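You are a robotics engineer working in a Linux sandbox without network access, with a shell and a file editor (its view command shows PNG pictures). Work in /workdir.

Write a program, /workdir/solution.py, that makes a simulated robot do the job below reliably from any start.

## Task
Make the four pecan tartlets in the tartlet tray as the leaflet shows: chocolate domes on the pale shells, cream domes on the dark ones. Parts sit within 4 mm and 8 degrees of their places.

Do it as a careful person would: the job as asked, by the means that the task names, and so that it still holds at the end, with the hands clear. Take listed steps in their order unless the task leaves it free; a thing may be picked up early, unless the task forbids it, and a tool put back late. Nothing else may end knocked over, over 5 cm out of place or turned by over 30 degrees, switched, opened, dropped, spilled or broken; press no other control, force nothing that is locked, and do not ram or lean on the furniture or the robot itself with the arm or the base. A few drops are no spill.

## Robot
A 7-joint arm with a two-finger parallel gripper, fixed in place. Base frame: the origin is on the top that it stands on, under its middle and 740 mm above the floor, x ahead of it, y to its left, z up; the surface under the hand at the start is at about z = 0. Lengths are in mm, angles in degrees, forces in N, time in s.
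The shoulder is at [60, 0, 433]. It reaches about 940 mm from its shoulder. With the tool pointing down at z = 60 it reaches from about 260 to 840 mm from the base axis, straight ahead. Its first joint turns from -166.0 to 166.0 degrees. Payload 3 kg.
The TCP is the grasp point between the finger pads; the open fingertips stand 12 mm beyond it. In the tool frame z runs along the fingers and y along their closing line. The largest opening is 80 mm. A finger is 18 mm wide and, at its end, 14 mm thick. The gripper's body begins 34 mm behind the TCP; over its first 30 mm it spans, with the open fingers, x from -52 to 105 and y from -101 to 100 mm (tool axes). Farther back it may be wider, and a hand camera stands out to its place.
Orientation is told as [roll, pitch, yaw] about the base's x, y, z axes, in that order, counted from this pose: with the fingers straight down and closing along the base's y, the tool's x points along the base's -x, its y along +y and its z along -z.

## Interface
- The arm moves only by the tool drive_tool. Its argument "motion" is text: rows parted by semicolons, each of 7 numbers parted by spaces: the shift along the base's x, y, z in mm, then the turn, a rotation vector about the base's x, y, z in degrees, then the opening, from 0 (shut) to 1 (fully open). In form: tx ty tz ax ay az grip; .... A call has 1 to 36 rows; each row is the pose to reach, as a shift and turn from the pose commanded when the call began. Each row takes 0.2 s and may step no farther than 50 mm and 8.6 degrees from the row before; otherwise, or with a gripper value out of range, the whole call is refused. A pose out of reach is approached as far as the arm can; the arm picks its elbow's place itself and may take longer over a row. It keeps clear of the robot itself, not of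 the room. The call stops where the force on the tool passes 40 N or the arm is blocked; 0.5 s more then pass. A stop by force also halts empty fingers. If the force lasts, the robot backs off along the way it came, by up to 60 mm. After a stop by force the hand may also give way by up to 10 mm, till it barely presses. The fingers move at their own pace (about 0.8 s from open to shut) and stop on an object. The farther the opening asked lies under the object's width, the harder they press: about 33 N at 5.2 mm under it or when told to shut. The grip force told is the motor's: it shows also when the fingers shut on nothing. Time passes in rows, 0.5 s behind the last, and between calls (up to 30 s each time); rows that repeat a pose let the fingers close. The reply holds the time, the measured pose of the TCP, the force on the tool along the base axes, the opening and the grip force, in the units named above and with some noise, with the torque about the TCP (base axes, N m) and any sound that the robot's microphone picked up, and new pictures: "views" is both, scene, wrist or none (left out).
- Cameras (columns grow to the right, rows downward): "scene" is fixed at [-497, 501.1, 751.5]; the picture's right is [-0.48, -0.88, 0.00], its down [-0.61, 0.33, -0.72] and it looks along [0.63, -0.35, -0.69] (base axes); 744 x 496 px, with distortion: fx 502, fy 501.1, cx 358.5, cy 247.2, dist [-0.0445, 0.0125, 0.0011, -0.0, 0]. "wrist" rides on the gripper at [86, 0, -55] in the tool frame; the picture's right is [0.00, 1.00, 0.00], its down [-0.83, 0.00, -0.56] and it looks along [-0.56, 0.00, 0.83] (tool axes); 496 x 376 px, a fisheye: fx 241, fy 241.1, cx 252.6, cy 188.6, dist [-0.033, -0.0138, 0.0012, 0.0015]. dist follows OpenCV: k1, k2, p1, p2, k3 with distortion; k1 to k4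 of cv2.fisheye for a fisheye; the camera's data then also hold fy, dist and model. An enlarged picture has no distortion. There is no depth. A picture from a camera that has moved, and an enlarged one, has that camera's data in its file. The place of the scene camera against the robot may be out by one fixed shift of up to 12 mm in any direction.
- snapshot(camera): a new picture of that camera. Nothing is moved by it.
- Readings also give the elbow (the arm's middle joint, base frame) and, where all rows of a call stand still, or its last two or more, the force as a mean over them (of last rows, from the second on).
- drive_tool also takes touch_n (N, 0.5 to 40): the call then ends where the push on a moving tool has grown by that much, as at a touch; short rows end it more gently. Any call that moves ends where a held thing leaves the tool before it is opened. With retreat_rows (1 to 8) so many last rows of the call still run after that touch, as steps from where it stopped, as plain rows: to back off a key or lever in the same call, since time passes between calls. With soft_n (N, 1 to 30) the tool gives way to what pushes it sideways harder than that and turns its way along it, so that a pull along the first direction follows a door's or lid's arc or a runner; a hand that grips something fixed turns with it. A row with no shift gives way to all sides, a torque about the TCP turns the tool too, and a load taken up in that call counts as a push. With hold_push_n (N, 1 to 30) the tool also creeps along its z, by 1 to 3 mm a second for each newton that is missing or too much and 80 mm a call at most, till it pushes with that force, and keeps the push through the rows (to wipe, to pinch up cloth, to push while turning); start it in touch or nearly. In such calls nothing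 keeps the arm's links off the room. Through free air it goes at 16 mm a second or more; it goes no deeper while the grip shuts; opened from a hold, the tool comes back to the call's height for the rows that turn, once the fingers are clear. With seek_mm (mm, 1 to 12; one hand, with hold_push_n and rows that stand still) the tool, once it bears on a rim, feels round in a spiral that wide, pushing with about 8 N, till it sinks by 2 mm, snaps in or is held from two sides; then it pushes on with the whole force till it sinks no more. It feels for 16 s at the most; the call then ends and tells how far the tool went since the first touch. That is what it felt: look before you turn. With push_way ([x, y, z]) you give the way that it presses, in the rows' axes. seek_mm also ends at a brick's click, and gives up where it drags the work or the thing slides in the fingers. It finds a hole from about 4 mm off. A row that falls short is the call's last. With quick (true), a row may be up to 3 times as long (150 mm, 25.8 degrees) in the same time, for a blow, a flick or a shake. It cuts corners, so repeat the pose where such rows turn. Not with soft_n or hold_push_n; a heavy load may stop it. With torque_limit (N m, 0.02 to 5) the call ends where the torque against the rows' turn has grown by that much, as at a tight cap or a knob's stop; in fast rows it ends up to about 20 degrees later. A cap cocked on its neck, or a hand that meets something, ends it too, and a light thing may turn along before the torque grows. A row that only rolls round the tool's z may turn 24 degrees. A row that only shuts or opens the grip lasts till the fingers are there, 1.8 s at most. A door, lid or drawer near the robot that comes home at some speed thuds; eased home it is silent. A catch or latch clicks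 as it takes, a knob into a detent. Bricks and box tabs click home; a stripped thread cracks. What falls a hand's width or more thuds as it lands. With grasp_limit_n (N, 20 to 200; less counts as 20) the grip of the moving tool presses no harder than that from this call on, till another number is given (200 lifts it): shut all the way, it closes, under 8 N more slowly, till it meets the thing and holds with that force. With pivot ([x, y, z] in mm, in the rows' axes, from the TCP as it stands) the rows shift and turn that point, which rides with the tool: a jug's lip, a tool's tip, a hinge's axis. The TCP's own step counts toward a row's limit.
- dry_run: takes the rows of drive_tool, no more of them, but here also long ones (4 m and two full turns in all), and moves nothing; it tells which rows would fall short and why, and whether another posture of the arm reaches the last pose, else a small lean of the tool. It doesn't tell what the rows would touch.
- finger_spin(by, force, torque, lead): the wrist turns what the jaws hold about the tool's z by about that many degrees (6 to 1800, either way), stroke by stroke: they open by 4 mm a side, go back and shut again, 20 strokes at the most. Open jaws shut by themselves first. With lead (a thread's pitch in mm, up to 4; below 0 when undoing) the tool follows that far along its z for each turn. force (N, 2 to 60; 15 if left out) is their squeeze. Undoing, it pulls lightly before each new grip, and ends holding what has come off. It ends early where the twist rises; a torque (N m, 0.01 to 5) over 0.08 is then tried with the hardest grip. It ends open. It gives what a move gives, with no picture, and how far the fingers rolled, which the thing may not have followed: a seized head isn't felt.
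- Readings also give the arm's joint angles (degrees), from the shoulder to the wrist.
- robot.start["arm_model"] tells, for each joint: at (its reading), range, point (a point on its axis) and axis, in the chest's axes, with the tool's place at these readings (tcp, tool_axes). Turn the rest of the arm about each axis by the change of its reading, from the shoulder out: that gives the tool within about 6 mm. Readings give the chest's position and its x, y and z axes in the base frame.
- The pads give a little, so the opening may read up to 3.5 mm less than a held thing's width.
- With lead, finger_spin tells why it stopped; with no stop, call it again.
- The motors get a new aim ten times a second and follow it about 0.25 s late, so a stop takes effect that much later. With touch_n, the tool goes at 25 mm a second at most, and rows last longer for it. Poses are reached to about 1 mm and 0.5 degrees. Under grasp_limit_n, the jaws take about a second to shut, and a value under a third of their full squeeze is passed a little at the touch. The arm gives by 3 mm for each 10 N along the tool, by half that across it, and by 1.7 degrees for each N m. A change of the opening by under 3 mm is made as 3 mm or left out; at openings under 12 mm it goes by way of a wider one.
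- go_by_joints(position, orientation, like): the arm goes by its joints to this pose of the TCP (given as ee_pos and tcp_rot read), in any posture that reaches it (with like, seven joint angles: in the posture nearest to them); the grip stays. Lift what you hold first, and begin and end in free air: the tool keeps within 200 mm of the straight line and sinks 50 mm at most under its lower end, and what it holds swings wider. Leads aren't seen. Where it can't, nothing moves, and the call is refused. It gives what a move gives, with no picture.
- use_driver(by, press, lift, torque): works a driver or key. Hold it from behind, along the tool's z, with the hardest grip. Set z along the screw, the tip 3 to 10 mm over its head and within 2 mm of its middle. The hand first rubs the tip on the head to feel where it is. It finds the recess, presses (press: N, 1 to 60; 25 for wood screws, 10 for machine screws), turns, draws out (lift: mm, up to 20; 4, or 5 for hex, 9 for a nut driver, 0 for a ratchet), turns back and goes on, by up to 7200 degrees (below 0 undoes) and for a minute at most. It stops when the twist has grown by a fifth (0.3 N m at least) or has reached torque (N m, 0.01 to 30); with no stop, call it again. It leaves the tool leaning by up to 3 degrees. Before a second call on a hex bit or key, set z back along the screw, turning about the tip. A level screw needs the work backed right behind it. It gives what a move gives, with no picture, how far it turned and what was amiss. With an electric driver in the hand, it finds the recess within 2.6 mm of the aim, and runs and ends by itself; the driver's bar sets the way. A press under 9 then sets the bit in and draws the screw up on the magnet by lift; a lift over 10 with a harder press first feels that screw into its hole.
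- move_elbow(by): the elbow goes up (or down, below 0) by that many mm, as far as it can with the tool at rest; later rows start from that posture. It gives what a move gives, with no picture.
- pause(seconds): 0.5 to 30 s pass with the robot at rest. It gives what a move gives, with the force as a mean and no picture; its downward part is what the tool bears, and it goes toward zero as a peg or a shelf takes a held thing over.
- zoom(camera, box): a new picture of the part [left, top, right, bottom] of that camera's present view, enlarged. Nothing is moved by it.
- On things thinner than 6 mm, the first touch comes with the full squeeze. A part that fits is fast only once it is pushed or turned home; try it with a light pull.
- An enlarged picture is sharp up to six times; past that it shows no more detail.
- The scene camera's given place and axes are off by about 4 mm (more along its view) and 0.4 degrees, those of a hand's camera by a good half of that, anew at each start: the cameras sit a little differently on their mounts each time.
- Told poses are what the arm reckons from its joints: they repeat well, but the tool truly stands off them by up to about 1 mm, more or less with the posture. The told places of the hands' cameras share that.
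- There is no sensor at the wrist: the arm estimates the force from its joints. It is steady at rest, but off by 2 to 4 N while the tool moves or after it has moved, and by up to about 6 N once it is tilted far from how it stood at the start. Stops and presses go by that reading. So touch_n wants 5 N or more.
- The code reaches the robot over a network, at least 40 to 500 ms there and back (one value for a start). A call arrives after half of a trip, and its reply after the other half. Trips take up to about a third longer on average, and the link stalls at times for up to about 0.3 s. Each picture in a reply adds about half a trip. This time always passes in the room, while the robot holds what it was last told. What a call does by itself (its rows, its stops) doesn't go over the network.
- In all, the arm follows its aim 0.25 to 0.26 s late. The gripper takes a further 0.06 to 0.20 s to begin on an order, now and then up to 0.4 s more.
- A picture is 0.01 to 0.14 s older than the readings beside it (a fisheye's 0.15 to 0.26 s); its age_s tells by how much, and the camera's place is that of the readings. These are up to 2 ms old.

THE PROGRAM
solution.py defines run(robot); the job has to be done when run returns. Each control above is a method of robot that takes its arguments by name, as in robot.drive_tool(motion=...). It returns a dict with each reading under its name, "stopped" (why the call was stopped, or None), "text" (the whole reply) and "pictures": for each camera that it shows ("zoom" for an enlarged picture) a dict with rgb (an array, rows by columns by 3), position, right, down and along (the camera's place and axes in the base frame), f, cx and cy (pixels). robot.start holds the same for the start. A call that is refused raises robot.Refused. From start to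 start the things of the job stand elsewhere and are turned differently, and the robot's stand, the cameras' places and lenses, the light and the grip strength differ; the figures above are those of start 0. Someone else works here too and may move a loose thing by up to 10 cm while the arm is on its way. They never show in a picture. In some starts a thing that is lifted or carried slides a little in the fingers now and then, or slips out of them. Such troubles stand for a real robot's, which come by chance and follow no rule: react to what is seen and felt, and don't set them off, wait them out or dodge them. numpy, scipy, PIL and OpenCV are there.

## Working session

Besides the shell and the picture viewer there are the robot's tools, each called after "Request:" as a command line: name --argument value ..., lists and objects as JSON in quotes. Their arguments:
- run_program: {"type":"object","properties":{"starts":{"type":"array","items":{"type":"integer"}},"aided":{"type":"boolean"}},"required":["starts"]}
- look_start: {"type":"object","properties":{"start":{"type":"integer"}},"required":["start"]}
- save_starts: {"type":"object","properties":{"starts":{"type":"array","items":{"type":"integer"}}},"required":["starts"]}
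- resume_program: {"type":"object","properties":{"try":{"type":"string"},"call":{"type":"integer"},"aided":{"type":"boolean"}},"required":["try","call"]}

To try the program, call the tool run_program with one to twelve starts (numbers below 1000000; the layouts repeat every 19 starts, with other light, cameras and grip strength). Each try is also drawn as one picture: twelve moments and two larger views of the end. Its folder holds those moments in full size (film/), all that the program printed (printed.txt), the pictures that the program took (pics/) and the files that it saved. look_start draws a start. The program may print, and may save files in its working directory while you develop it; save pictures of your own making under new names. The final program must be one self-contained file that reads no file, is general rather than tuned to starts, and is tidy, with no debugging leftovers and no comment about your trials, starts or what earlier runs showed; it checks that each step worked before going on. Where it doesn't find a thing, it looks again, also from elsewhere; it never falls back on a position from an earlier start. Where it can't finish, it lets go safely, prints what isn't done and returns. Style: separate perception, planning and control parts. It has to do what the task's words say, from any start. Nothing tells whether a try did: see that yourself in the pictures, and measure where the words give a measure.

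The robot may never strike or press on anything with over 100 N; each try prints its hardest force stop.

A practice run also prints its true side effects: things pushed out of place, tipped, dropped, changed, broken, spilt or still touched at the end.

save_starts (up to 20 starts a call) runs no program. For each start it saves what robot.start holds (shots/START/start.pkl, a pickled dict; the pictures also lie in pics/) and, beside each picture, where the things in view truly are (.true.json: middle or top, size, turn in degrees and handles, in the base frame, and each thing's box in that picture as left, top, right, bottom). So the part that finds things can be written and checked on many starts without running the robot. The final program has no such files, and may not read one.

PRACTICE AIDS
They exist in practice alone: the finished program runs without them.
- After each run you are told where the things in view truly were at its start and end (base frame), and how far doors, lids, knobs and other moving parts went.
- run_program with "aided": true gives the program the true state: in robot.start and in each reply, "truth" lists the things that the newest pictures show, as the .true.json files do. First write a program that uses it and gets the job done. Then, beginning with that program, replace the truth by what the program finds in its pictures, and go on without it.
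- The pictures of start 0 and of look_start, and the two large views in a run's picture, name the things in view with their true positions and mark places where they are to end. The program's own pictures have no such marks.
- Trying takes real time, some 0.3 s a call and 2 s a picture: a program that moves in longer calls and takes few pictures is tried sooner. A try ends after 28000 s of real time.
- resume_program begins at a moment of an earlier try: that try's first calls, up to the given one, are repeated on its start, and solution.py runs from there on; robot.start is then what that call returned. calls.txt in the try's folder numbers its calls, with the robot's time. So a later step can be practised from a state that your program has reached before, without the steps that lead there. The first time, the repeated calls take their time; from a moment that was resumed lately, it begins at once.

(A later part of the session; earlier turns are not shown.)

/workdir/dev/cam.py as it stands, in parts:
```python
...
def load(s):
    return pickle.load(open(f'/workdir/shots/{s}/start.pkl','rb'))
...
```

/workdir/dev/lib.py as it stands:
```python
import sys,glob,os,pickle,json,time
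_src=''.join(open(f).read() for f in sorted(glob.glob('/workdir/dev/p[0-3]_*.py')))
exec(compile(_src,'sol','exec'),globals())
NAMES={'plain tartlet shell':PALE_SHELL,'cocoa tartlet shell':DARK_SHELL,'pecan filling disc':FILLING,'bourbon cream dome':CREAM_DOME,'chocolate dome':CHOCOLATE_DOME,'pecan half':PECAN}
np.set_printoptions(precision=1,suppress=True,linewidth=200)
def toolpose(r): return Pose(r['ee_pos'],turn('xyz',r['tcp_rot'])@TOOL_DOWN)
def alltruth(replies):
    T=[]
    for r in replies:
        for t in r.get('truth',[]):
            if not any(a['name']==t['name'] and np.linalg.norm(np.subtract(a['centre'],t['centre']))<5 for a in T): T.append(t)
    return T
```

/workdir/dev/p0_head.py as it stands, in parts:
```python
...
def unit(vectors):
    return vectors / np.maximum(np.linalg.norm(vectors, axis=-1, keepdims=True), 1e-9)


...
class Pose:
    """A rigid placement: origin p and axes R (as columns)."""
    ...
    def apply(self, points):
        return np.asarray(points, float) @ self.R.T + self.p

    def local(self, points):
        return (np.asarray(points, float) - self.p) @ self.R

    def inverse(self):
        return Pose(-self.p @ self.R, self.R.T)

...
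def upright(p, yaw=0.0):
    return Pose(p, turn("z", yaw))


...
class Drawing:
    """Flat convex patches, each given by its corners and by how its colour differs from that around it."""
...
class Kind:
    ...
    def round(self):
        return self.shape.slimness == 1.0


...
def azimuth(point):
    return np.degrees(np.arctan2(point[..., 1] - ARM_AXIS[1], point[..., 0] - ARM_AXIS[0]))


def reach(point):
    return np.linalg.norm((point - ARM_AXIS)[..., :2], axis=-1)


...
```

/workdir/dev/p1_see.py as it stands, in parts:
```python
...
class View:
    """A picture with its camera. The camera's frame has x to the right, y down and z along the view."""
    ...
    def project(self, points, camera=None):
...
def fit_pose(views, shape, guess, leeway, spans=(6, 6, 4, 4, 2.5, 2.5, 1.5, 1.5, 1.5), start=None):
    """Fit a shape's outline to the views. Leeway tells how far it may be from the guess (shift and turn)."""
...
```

```bash
cd /workdir && cat dev/sheet.py; python dev/sheet.py /tmp/a.png 6 230 'runs/005_start1/pics/*zoom.png' 'runs/008_start2/pics/*zoom.png'; cat runs/005_start1/printed.txt | head -60; cat runs/005_start1/pics/008_zoom.json; tail -45 runs/005_start1/solution.py
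```

```text
import sys,cv2,numpy as np,glob
out=sys.argv[1];cols=int(sys.argv[2]);w=int(sys.argv[3]);fs=[]
for a in sys.argv[4:]: fs+=sorted(glob.glob(a))
ims=[]
for f in fs:
    im=cv2.imread(f);s=w/max(im.shape[:2]);im=cv2.resize(im,None,fx=s,fy=s,interpolation=cv2.INTER_AREA)
    cv2.putText(im,f.split('/')[-1][:-4],(3,14),0,0.45,(0,0,255),1);ims.append(im)
h=max(i.shape[0] for i in ims);n=(len(ims)+cols-1)//cols
S=np.zeros((n*h,cols*w,3),np.uint8)
for k,im in enumerate(ims): S[k//cols*h:k//cols*h+im.shape[0],k%cols*w:k%cols*w+im.shape[1]]=im[:,:w]
cv2.imwrite(out,S)
(536, 224, 16) 25.20112364547507 -34 [573.  240.7 123.3] 1340.0 [17.9, 49.5, 8.7, 89.4, -6.7, 75.5, 4.1]
(536, 224, 16) 25.20112364547507 20 [486.7 201.  104.3] 1264.0 [31.4, 33.2, -8.3, 147.6, -12.2, -21.1, 12.3]
(477, 115, 16) 15.417758354057176 -34 [514.9 125.6 121.6] 1342.0 [6.7, 37.1, 8.9, 114.0, -6.3, 63.5, 4.6]
(477, 115, 16) 15.417758354057176 20 [425.6 100.7 105.5] 1262.2 [15.6, 30.6, -0.3, 162.4, -0.4, -32.8, 0.3]
(600, 173, 14) 17.763919064373585 -34 [637.7 185.4 120.3] 1340.0 [16.6, 56.8, 1.6, 75.3, -1.1, 82.0, 0.9]
(600, 173, 14) 17.763919064373585 20 [548.3 156.2 102.8] 1265.9 [18.0, 35.1, -0.6, 140.8, -1.8, -15.9, 1.9]
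(328, 4, 15) 170.85509739626673 -15 [334.1   2.7 156.6] 321.3 [-13.3, 8.3, 5.4, 159.1, -151.3, 2.9, -28.0]
off [381.76515302  -4.65500436 200.        ] [363.8  -2.  199.4] clock: 49.6 | ee_pos: [363.8, -2.0, 199.4] | tcp_rot: [0.0, -6.7, 170.9] | wrist_force: [0.5, 2.2, 0.7] | ft_torque: [-0.13, 0.05, -0.05] | gripper_width: 80.0 | grip_force: 0.0 | joint angles: [-160.4, -19.6, 155.0, 137.3, -163.7, -32.6, -9.8] | elbow: [238.1, 27.0, 706.1] | out of reach, approached as far as the arm can: row 4 (row 4: joint 5, 6 at its end (1 is at the shoulder); short by 9.0 mm and 6.0 degrees) | joints allow a turn about the tool's z of: [130.0, -190.0] | chest position: [0.1, 0.1, 433.0] | chest axes: [[1.0, 0.0, 0.0], [0.0, 1.0, 0.0], [0.0, 0.0, 1.0]]
off [381.76515302  -4.65500436 103.86362878] [365.6  -2.  176.5] clock: 50.5 | ee_pos: [365.6, -2.0, 176.5] | tcp_rot: [-0.2, -9.3, 170.9] | wrist_force: [0.3, 1.1, 1.2] | ft_torque: [0.05, 0.03, -0.07] | gripper_width: 80.0 | grip_force: 0.0 | joint angles: [-162.4, -25.1, 156.2, 134.8, -160.1, -33.0, -13.7] | elbow: [263.0, 29.0, 686.9] | out of reach, approached as far as the arm can: row 1 (row 1: joint 1, 5, 6 at its end (1 is at the shoulder); short by 10.0 mm and 2.0 degrees) | joints allow a turn about the tool's z of: [130.0, -190.0] | chest position: [0.1, 0.1, 433.0] | chest axes: [[1.0, 0.0, 0.0], [0.0, 1.0, 0.0], [0.0, 0.0, 1.0]]
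(328, 4, 15) 170.85509739626673 20 [365.6  -2.  176.5] 303.7 [-162.4, -25.1, 156.2, 134.8, -160.1, -33.0, -13.7]
off [  94.50976281 -347.77331019  200.        ] [ 167.5 -259.9  219.4] clock: 56.5 | ee_pos: [167.5, -259.9, 219.4] | tcp_rot: [0.2, 10.1, 116.3] | wrist_force: [-0.1, 1.1, -0.4] | ft_torque: [-0.03, -0.1, -0.04] | gripper_width: 80.0 | grip_force: 0.1 | joint angles: [-163.9, -15.0, 80.1, 160.5, -123.0, -21.5, -72.6] | elbow: [148.0, -59.0, 741.9] | out of reach, approached as far as the arm can: row 10 (row 10: joint 1 at its end (1 is at the shoulder); short by 23.0 mm and 6.0 degrees) | joints allow a turn about the tool's z of: [200.0, -160.0] | chest position: [0.1, 0.1, 433.0] | chest axes: [[1.0, 0.0, 0.0], [0.0, 1.0, 0.0], [0.0, 0.0, 1.0]]
off [  94.50976281 -347.77331019  156.79934286] [ 166.2 -262.5  218.4] clock: 57.3 | ee_pos: [166.2, -262.5, 218.4] | tcp_rot: [0.5, 10.5, 115.4] | wrist_force: [-0.2, 1.4, -0.4] | ft_torque: [-0.02, -0.09, -0.03] | gripper_width: 80.0 | grip_force: 0.1 | joint angles: [-164.0, -14.6, 80.0, 160.6, -122.6, -20.6, -72.5] | elbow: [146.0, -60.1, 742.0] | out of reach, approached as far as the arm can: row 1 (row 1: joint 1 at its end (1 is at the shoulder); short by 23.0 mm and 5.0 degrees) | joints allow a turn about the tool's z of: [200.0, -160.0] | chest position: [0.1, 0.1, 433.0] | chest axes: [[1.0, 0.0, 0.0], [0.0, 1.0, 0.0], [0.0, 0.0, 1.0]]
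(95, -341, 15) 85.86027698147088 -15 [ 166.2 -262.5  218.4] 1572.6 [-164.0, -14.6, 80.0, 160.6, -122.6, -20.6, -72.5]
off [  91.06878252 -395.31524932  200.        ] [ 164.5 -265.6  217.9] clock: 60.3 | ee_pos: [164.5, -265.6, 217.9] | tcp_rot: [-0.2, 10.3, 85.6] | wrist_force: [0.9, 1.6, 0.5] | ft_torque: [0.0, -0.02, 0.02] | gripper_width: 80.0 | grip_force: 0.0 | joint angles: [-163.3, -22.8, 82.7, 159.5, -121.2, -23.6, -39.4] | elbow: [191.1, -46.0, 728.0] | out of reach, approached as far as the arm can: row 1 (row 1: joint 1 at its end (1 is at the shoulder); short by 27.0 mm and 6.0 degrees) | joints allow a turn about the tool's z of: [160.0, -190.0] | chest position: [0.1, 0.1, 433.0] | chest axes: [[1.0, 0.0, 0.0], [0.0, 1.0, 0.0], [0.0, 0.0, 1.0]]
off [  91.06878252 -395.31524932  103.86362878] [ 164.4 -265.6  217.9] clock: 61.1 | ee_pos: [164.4, -265.6, 217.9] | tcp_rot: [-0.2, 10.4, 85.6] | wrist_force: [0.8, 1.6, 0.5] | ft_torque: [0.0, -0.02, 0.02] | gripper_width: 80.0 | grip_force: 0.1 | joint angles: [-163.2, -22.7, 82.7, 159.5, -121.2, -23.6, -39.4] | elbow: [191.0, -46.0, 729.0] | out of reach, approached as far as the arm can: row 1 (row 1: joint 1 at its end (1 is at the shoulder); short by 38.0 mm and 6.0 degrees) | joints allow a turn about the tool's z of: [160.0, -190.0] | chest position: [0.1, 0.1, 433.0] | chest axes: [[1.0, 0.0, 0.0], [0.0, 1.0, 0.0], [0.0, 0.0, 1.0]]
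(95, -341, 15) 85.86027698147088 20 [ 164.4 -265.6  217.9] 1378.2 [-163.2, -22.7, 82.7, 159.5, -121.2, -23.6, -39.4]
off [ 218.0659181  -303.46916114  200.        ] [ 169.1 -269.4  217. ] clock: 63.4 | ee_pos: [169.1, -269.4, 217.0] | tcp_rot: [0.2, 10.8, 88.0] | wrist_force: [0.7, 0.3, -0.3] | ft_torque: [0.01, 0.04, -0.06] | gripper_width: 80.0 | grip_force: 0.1 | joint angles: [-163.8, -25.5, 83.6, 159.9, -115.8, -25.3, -46.0] | elbow: [206.1, -43.0, 722.1] | out of reach, approached as far as the arm can: row 1 (row 1: joint 1 at its end (1 is at the shoulder); short by 11.0 mm and 3.0 degrees) | joints allow a turn about the tool's z of: [170.0, -180.0] | chest position: [0.1, 0.1, 433.0] | chest axes: [[1.0, 0.0, 0.0], [0.0, 1.0, 0.0], [0.0, 0.0, 1.0]]
off [ 218.0659181  -303.46916114  154.79934286] [ 170.7 -271.4  216.1] clock: 64.2 | ee_pos: [170.7, -271.4, 216.1] | tcp_rot: [-0.2, 11.4, 88.5] | wrist_force: [0.0, 0.6, 0.5] | ft_torque: [-0.04, -0.02, 0.01] | gripper_width: 80.0 | grip_force: 0.1 | joint angles: [-163.7, -25.1, 83.2, 160.7, -113.2, -24.7, -49.5] | elbow: [203.0, -42.8, 722.9] | out of reach, approached as far as the arm can: row 1 (row 1: joint 1 at its end (1 is at the shoulder); short by 19.0 mm and 4.0 degrees) | joints allow a turn about the tool's z of: [10.0, -180.0] | chest position: [0.1, 0.1, 433.0] | chest axes: [[1.0, 0.0, 0.0], [0.0, 1.0, 0.0], [0.0, 0.0, 1.0]]
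(216, -297, 13) 107.71081401525309 -15 [ 170.7 -271.4  216.1] 1760.4 [-163.7, -25.1, 83.2, 160.7, -113.2, -24.7, -49.5]
off [ 170.7 -271.4  216.1] [ 170.6 -273.1  217.5] clock: 65.7 | ee_pos: [170.6, -273.1, 217.5] | tcp_rot: [0.0, 11.8, 101.6] | wrist_force: [0.0, 1.0, 0.8] | ft_torque: [-0.18, 0.02, 0.06] | gripper_width: 80.0 | grip_force: 0.1 | joint angles: [-164.2, -19.4, 81.5, 161.0, -114.8, -21.8, -64.2] | elbow: [171.9, -52.9, 735.0] | out of reach, approached as far as the arm can: row 3 (row 3: joint 1 at its end (1 is at the shoulder); short by 2.0 mm and 6.0 degrees) | joints allow a turn about the tool's z of: [0.0, -160.0] | chest position: [0.1, 0.1, 433.0] | chest axes: [[1.0, 0.0, 0.0], [0.0, 1.0, 0.0], [0.0, 0.0, 1.0]]
off [ 232.56662013 -348.8762747   200.        ] [ 170.7 -273.1  217.4] clock: 66.6 | ee_pos: [170.7, -273.1, 217.4] | tcp_rot: [0.0, 11.8, 101.5] | wrist_force: [0.0, 1.0, 0.8] | ft_torque: [-0.18, 0.02, 0.05] | gripper_width: 80.0 | grip_force: 0.1 | joint angles: [-164.2, -19.4, 81.5, 161.0, -114.8, -21.8, -64.1] | elbow: [171.9, -52.9, 735.0] | out of reach, approached as far as the arm can: row 1 (row 1: joint 1 at its end (1 is at the shoulder); short by 17.0 mm and 5.0 degrees) | joints allow a turn about the tool's z of: [0.0, -160.0] | chest position: [0.1, 0.1, 433.0] | chest axes: [[1.0, 0.0, 0.0], [0.0, 1.0, 0.0], [0.0, 0.0, 1.0]]
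off [ 232.56662013 -348.8762747   101.86362878] [ 170.7 -273.1  217.5] clock: 67.4 | ee_pos: [170.7, -273.1, 217.5] | tcp_rot: [0.0, 11.8, 101.5] | wrist_force: [0.1, 1.1, 0.8] | ft_torque: [-0.19, 0.03, 0.06] | gripper_width: 80.0 | grip_force: 0.0 | joint angles: [-164.2, -19.4, 81.5, 161.0, -114.8, -21.8, -64.1] | elbow: [171.9, -52.9, 735.0] | out of reach, approached as far as the arm can: row 1 (row 1: joint 1 at its end (1 is at the shoulder); short by 25.0 mm and 5.0 degrees) | joints allow a turn about the tool's z of: [0.0, -160.0] | chest position: [0.1, 0.1, 433.0] | chest axes: [[1.0, 0.0, 0.0], [0.0, 1.0, 0.0], [0.0, 0.0, 1.0]]
(216, -297, 13) 107.71081401525309 20 [ 170.7 -273.1  217.5] 1718.7 [-164.2, -19.4, 81.5, 161.0, -114.8, -21.8, -64.1]
(102, -201, 19) 91.80243420778355 -15 [ 102.3 -208.5  160.4] 1564.1 [-91.1, 1.9, 6.9, 168.1, -163.8, 4.7, -12.3]
off [ 103.71285854 -255.43038577  200.        ] [ 102.  -219.4  200.2] clock: 75.6 | ee_pos: [102.0, -219.4, 200.2] | tcp_rot: [-0.2, 6.8, 91.9] | wrist_force: [0.5, 1.5, -0.5] | ft_torque: [-0.01, 0.05, -0.08] | gripper_width: 80.0 | grip_force: 0.2 | joint angles: [-160.3, -5.8, 72.4, 162.7, -154.9, -13.4, -23.7] | elbow: [93.0, -72.3, 750.0] | out of reach, approached as far as the arm can: row 2 (row 2: joint 1 at its end (1 is at the shoulder); short by 8.0 mm and 6.0 degrees) | joints allow a turn about the tool's z of: [180.0, -190.0] | chest position: [0.1, 0.1, 433.0] | chest axes: [[1.0, 0.0, 0.0], [0.0, 1.0, 0.0], [0.0, 0.0, 1.0]]
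off [ 103.71285854 -255.43038577  107.86362878] [ 101.9 -219.2  200.2] clock: 76.5 | ee_pos: [101.9, -219.2, 200.2] | tcp_rot: [-0.1, 6.8, 91.9] | wrist_force: [0.5, 1.6, -0.5] | ft_torque: [-0.02, 0.06, -0.08] | gripper_width: 80.0 | grip_force: 0.0 | joint angles: [-160.2, -5.9, 72.3, 162.7, -154.9, -13.4, -23.7] | elbow: [92.8, -71.0, 750.1] | out of reach, approached as far as the arm can: row 1 (row 1: joint 1 at its end (1 is at the shoulder); short by 25.0 mm and 7.0 degrees) | joints allow a turn about the tool's z of: [180.0, -190.0] | chest position: [0.1, 0.1, 433.0] | chest axes: [[1.0, 0.0, 0.0], [0.0, 1.0, 0.0], [0.0, 0.0, 1.0]]
(102, -201, 19) 91.80243420778355 20 [ 101.9 -219.2  200.2] 1760.4 [-160.2, -5.9, 72.3, 162.7, -154.9, -13.4, -23.7]
{"position": [536.0, 223.5, 216.3], "right": [-0.4267, 0.9044, -0.002], "down": [0.9044, 0.4268, 0.0058], "along": [0.0061, 0.0006, -1.0], "f": 1340.0, "cx": 248.2, "cy": 257.4, "age_s": 0.195}    def send(s,poses,g=None,**kw):
        if g is not None: s.g=g
        while poses:
            c,poses=poses[:36],poses[36:]
            p0,R0=s.p,s.R
            m='; '.join(' '.join('%.3f'%v for v in [*(p-p0),*(R*R0.inv()).as_rotvec(degrees=True),s.g/80 if s.g<80 else 1]) for p,R in c)
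            s.last=s.r.drive_tool(motion=m,**kw)
            if 'truth' in s.last: s.truth=s.last['truth']
            if s.last['stopped']: print('STOP',s.last['stopped']);break
        return s.last
    def go(s,p,yaw,lean=0,roll=0,step=40,g=None,hold=1,**kw):
        p=np.array(p,float);e=s.last['tcp_rot'];y0=s.yaw+((e[2]-s.yaw+180)%360-180)
        a=np.array([y0,-e[1],e[0]]);b=np.array([yaw,lean,roll],float)
        n=int(max(1,np.ceil(np.linalg.norm(p-s.p)/step),np.ceil(np.abs(b-a).sum()/7.5)))
        P=[(s.p+(p-s.p)*k/n,ori(*(a+(b-a)*k/n))) for k in range(1,n+1)]
        s.yaw=yaw
        r=s.send(P+[P[-1]]*hold,g,**kw)
        err=np.linalg.norm(s.p-p)
        if err>2: print('off',p,s.p,r['text'].replace('\n',' | ')[:600])
        return r
    def grip(s,g,**kw):
        return s.send([(s.p,s.R)]*2,g,**kw)
    def zoomat(s,X,half):
        c=s.cam();u=fproj(c,X)[0];h=max(20,half*241/np.linalg.norm(np.array(X)-c['position']))
        return s.r.zoom(camera='wrist',box=[int(max(0,u[0]-h)),int(max(0,u[1]-h)),int(min(496,u[0]+h)),int(min(376,u[1]+h))])
    def viewpose(s,X,dist,yaw,lean):
        R=ori(yaw,lean).as_matrix()@T0
        along=R@np.array([-0.562,0,0.827])
        return np.array(X)-along*dist-R@CAM
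def find(T,n,k=0): return [t for t in T if n in t['name']][k]
def az(p): return np.degrees(np.arctan2(p[1],p[0]-60))
def run(robot):
    A=Arm(robot);T=robot.start['truth']
    robot.zoom(camera='wrist',box=[60,220,200,350])
    robot.zoom(camera='wrist',box=[300,220,440,350])
    robot.zoom(camera='scene',box=[250,50,400,200])
    for X in [(536,224,16),(477,115,16),(600,173,14),(328,4,15),(95,-341,15),(216,-297,13),(102,-201,19)]:
        for yaw,lean,d in [(az(X),-34,200),(az(X),20,190)] if X[1]>100 else [(az(X)+170,-15,230),(az(X)+170,20,190)]:
            p=A.viewpose(X,d,yaw,lean)
            A.go([A.p[0],A.p[1],max(A.p[2],200)],A.yaw,-A.last['tcp_rot'][1])
            A.go([p[0],p[1],200],yaw,lean)
            A.go(p,yaw,lean,hold=2)
            r=A.zoomat(X,36 if X[0]!=328 else 130)
            print(X,yaw,lean,A.p,r['pictures']['zoom']['f'],A.last['joint angles'])
        if X[0]==328: A.go([300,-100,250],A.yaw,0)
```

View /tmp/a.png

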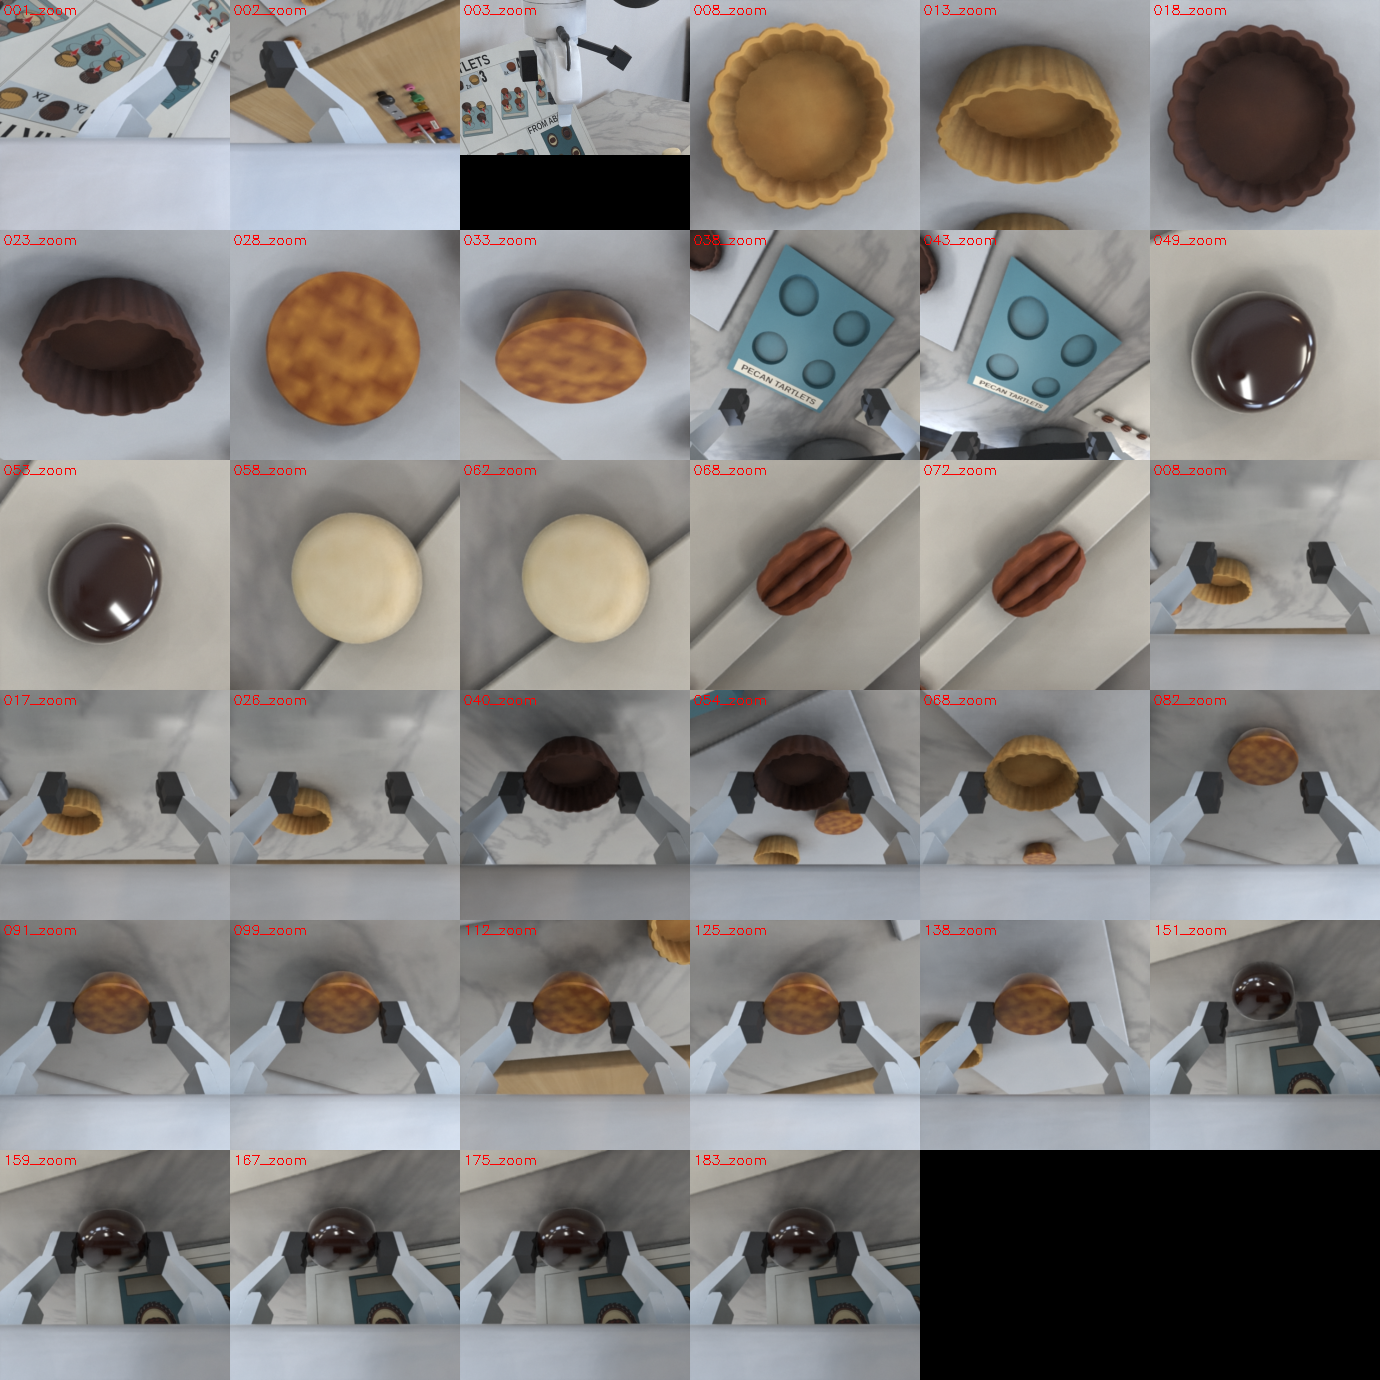

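```bash
cd /workdir && cat > /tmp/f.py <<'E'
exec(open('/workdir/dev/lib.py').read())
tiles=[];acc=[]
for s in range(19):
    if s==15: continue
    st=pickle.load(open(f'shots/{s}/start.pkl','rb'));tool=toolpose(st)
    v=View(st['pictures']['wrist'],Pose(),[])
    c=tool.inverse()@v.told
    if s<6: print(s,c.p,Rotation.from_matrix(c.R).as_euler('xyz',degrees=True),v.focal,v.centre,st['gripper_width'])
    # virtual pinhole at nominal camera, plane through the pads facing the camera
    n=unit(np.array([-86,0,58.]));e=np.cross([0,1,0],n)
    a,b=np.meshgrid(np.arange(-70,70,0.1),np.arange(-22,22,0.1))
    P=np.array([0,0,3.])+a[...,None]*[0,1,0]-b[...,None]*e
    im=cv2.remap(st['pictures']['wrist']['rgb'],np.float32(v.project(tool.apply(P))),None,cv2.INTER_CUBIC)
    tiles.append(cv2.resize(im,None,fx=.33,fy=.33,interpolation=cv2.INTER_AREA));acc.append(im)
S=np.vstack([np.hstack(tiles[i:i+3]) for i in range(0,12,3)])
M=np.uint8(np.mean(acc,0))[:,:S.shape[1]]
cv2.imwrite('/tmp/a.png',np.vstack([S,M])[...,::-1])
E
python /tmp/f.py
```

```text
0 [ 85.3  -0.2 -54.5] [-34.1   0.1  89.9] [241.  241.1] [252.6 188.6] 80.1
1 [ 85.8   0.3 -54.5] [-34.2  -0.   89.9] [241.  241.1] [252.6 188.6] 80.0
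2 [ 85.7  -0.2 -54.7] [-34.2  -0.1  90. ] [241.  241.1] [252.6 188.6] 79.9
3 [ 85.9   0.2 -54.9] [-34.2   0.   90. ] [241.  241.1] [252.6 188.6] 80.0
4 [ 85.5  -0.2 -54.4] [-34.3  -0.   90. ] [241.  241.1] [252.6 188.6] 80.0
5 [ 85.6   0.2 -54.5] [-34.3  -0.1  90. ] [241.  241.1] [252.6 188.6] 80.1
```

View /tmp/a.png

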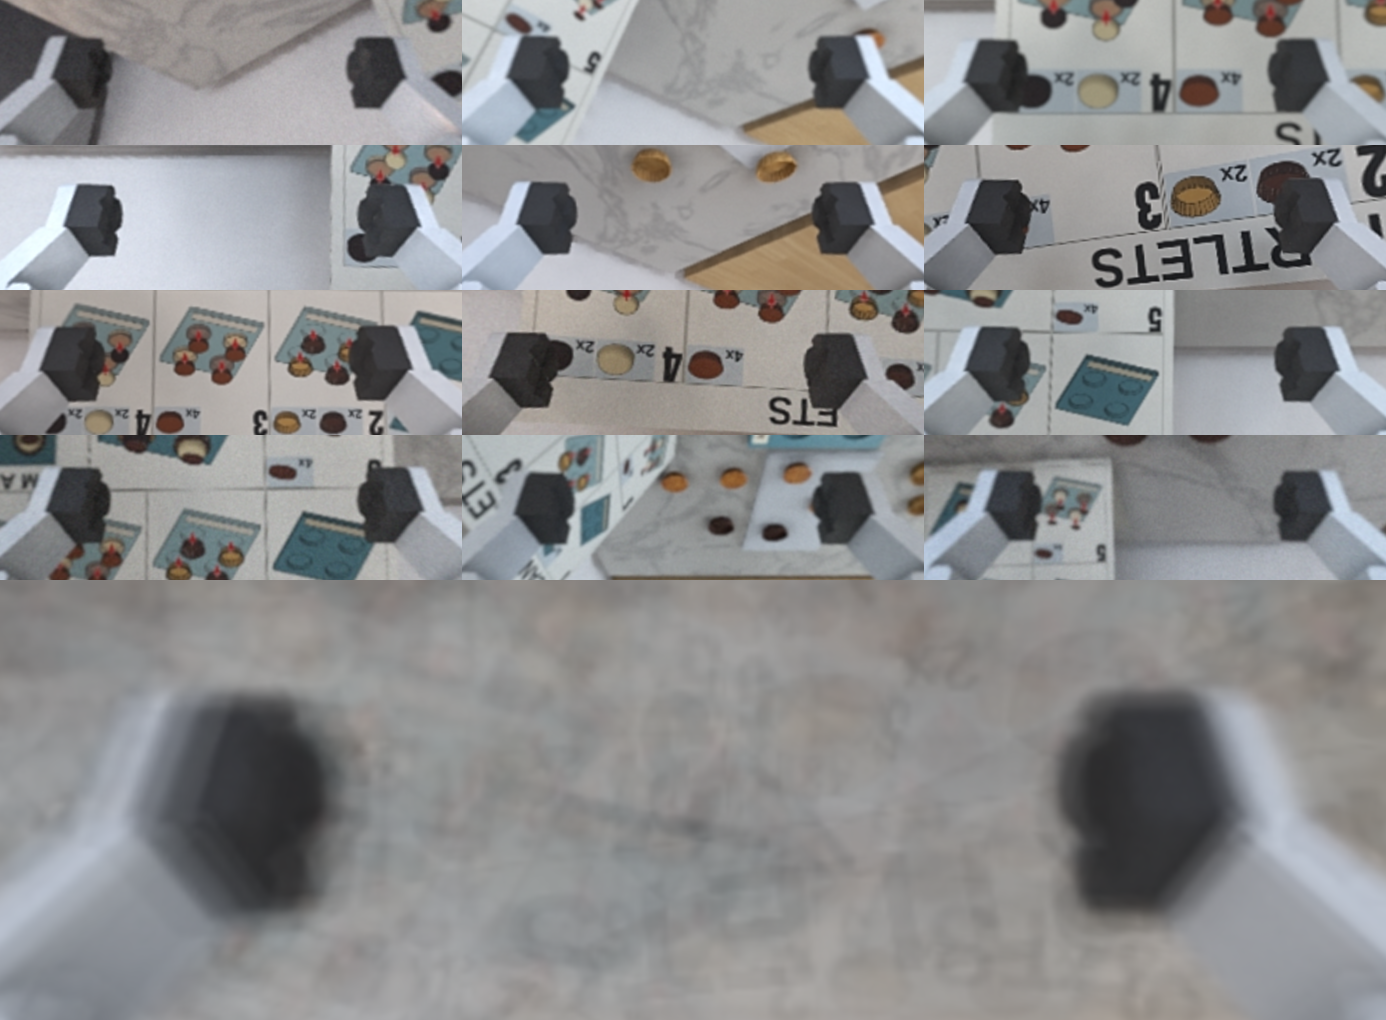

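```bash
cd /workdir && cat > /tmp/f.py <<'E'
exec(open('/workdir/dev/lib.py').read())
n=unit(np.array([-86,0,58.]));e=np.cross([0,1,0],n)
F=Pose([0,0,3],np.array([[0,1,0],-e,np.cross([0,1,0],-e)]).T);print(F.R,Rotation.from_matrix(F.R).as_euler('xyz',degrees=True))
poly=np.array([(38.8,-10.7),(50.3,-10.7),(54,1.2),(46.3,10.8),(38,10.8),(36.2,-1)])
S=[pickle.load(open(f'shots/{s}/start.pkl','rb')) for s in range(19) if s!=15]
for it in range(1):
  PADS=Drawing([(np.c_[poly*[s,1],np.zeros(len(poly))],(-1,0,0)) for s in(1,-1)],0.8)
  acc=[];D=[]
  for st in S:
    tool=toolpose(st);v=View(st['pictures']['wrist'],Pose(),[])
    g=tool@F
    f=fit_pose([v],PADS,g,np.array([3,3,3,.1,.1,.1]),spans=(5,4,3,2,1.5,1.5))
    d=tool.local(f.pose.p)-F.p;D.append(d);print(d,round(f.support,2),end=' | ')
    a,b=np.meshgrid(np.arange(30,62,0.04),np.arange(-15,15,0.04))
    for s in (1,-1):
        P=np.stack([a*s,b,0*a],-1)
        acc.append(cv2.remap(st['pictures']['wrist']['rgb'],np.float32(v.project(f.pose.apply(P))),None,cv2.INTER_CUBIC))
  print('\n',np.mean(D,0),np.std(D,0),'in F',np.mean(D,0)@F.R)
M=np.uint8(np.clip(np.mean(acc,0)*1.3,0,255)).copy()
cv2.polylines(M,[np.int32((poly-[30,-15])/0.04)],True,(255,0,0),1)
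cv2.imwrite('/tmp/a.png',M[...,::-1])
E
python /tmp/f.py
```

```text
[[ 0.  -0.6 -0.8]
 [ 1.   0.   0. ]
 [ 0.  -0.8  0.6]] [-56.   0.  90.]
[-1.3 -0.7  0.9] 0.93 | [ 0.7 -1.4 -0.3] 0.96 | [ 0.6 -2.5 -1.5] 0.91 | [-1.1  3.2 -0.3] 0.84 | [-0.5  0.6  0.2] 0.97 | [ 2.9 -0.9 -1.6] 0.81 | [ 2.9 -1.4 -2.1] 0.92 | [ 0.9 -3.  -3.4] 0.64 | [ 3.  -0.8 -2.5] 0.94 | [ 4.3  1.  -2. ] 0.95 | [ 0.   0.3 -0.2] 0.96 | [-2.5  1.   2.4] 0.91 | [ 2.9 -0.2 -3.3] 0.95 | [ 1.4  0.9 -3.3] 0.94 | [-3.6  1.5  3.5] 0.89 | [ 1.1 -0.8 -2.8] 0.94 | [ 0.9 -0.7 -3.3] 0.91 | [-2.  -0.1  0.6] 0.94 | 
 [ 0.6 -0.2 -1.1] [2.1 1.4 2. ] in F [-0.2  0.5 -1.1]
```

View /tmp/a.png

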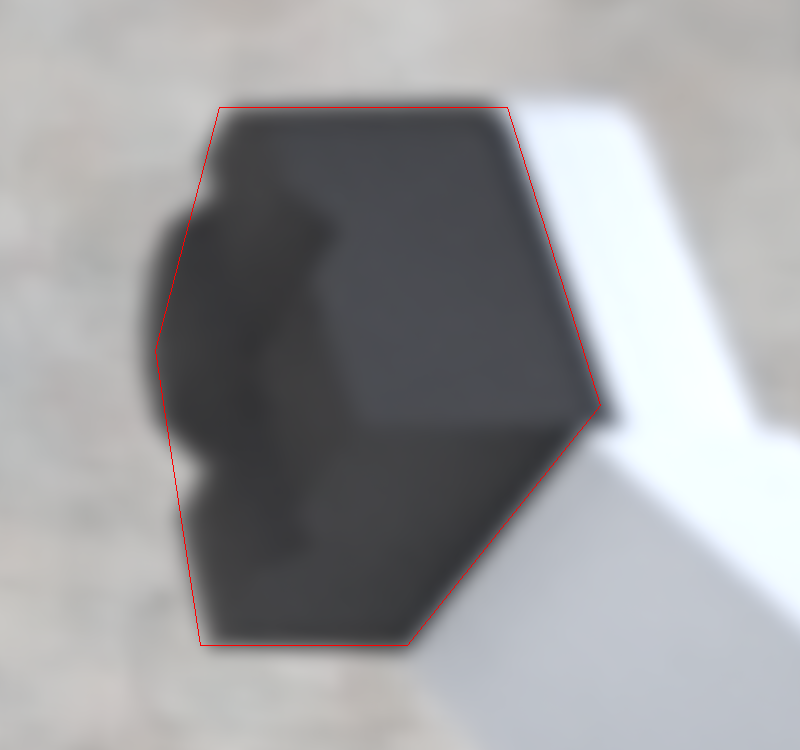

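```bash
cd /workdir && cat > /tmp/f.py <<'E'
exec(open('/workdir/dev/lib.py').read())
st=pickle.load(open('shots/1/start.pkl','rb'));print(st['arm_model'],[k for k in st])
for s in range(19):
    if s==15: continue
    T=[]
    for f in glob.glob(f'shots/{s}/pics/*.true.json'):
        j=json.load(open(f));T+=j if isinstance(j,list) else j.get('things',[])
    L=[t for t in T if t['name']=='leaflet'];P=np.array([t['centre'] for t in T if t['name'] in NAMES])
    if L:
        l=upright(L[0]['centre'],L[0]['yaw']);q=l.local(P)
        print(s,L[0]['centre'],L[0]['yaw'],'r %.0f az %.0f'%(reach(l.p),azimuth(l.p)),q[np.argsort(-q[:,1])][[0,2,4],:2].round().tolist())
E
python /tmp/f.py; python dev/sheet.py /tmp/a.png 4 350 shots/{1,3,4,6,8,10,12,13,14,16,17,18}/pics/000_scene.png
```

```text
{'at': [2.49, 0.59, 0.57, 146.61, 0.01, 32.76, 3.03], 'range': [[-164.0, 164.0], [-99.0, 99.0], [-164.0, 164.0], [6.0, 174.0], [-164.0, 164.0], [-33.0, 179.0], [-209.0, 119.0]], 'point': [[60.0, 0.0, 0.0], [60.0, 0.0, 0.0], [63.3, 0.1, 316.0], [145.6, 4.5, 315.2], [422.6, 19.4, 37.0], [422.6, 19.4, 37.0], [510.5, 24.1, -69.9]], 'axis': [[0.0, 0.0, 1.0], [-0.0434, 0.9991, 0.0], [0.0103, 0.0004, 0.9999], [-0.0534, 0.9986, 0.0001], [0.5408, 0.029, -0.8406], [-0.0533, 0.9986, 0.0002], [0.0005, 0.0002, -1.0]], 'slides': [False, False, False, False, False, False, False], 'tcp': [510.5, 24.1, -169.9], 'tool_axes': [[-1.0, -0.0004, -0.0005], [-0.0004, 1.0, 0.0002], [0.0005, 0.0002, -1.0]]} ['stopped', 'text', 'clock', 'ee_pos', 'tcp_rot', 'wrist_force', 'ft_torque', 'gripper_width', 'grip_force', 'joint angles', 'elbow', 'chest position', 'chest axes', 'pictures', 'arm_model']
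5 [510.0, 263.0, 133.0] -76.0 r 521 az 30 [[-335.0, 37.0], [453.0, -162.0], [-290.0, -206.0]]
9 [557.0, 274.0, 133.0] -89.0 r 568 az 29 [[-71.0, -154.0], [-147.0, -174.0], [-293.0, -180.0]]
13 [508.0, -265.0, 133.0] -134.0 r 521 az -31 [[-401.0, -109.0], [-267.0, -147.0], [160.0, -148.0]]
```

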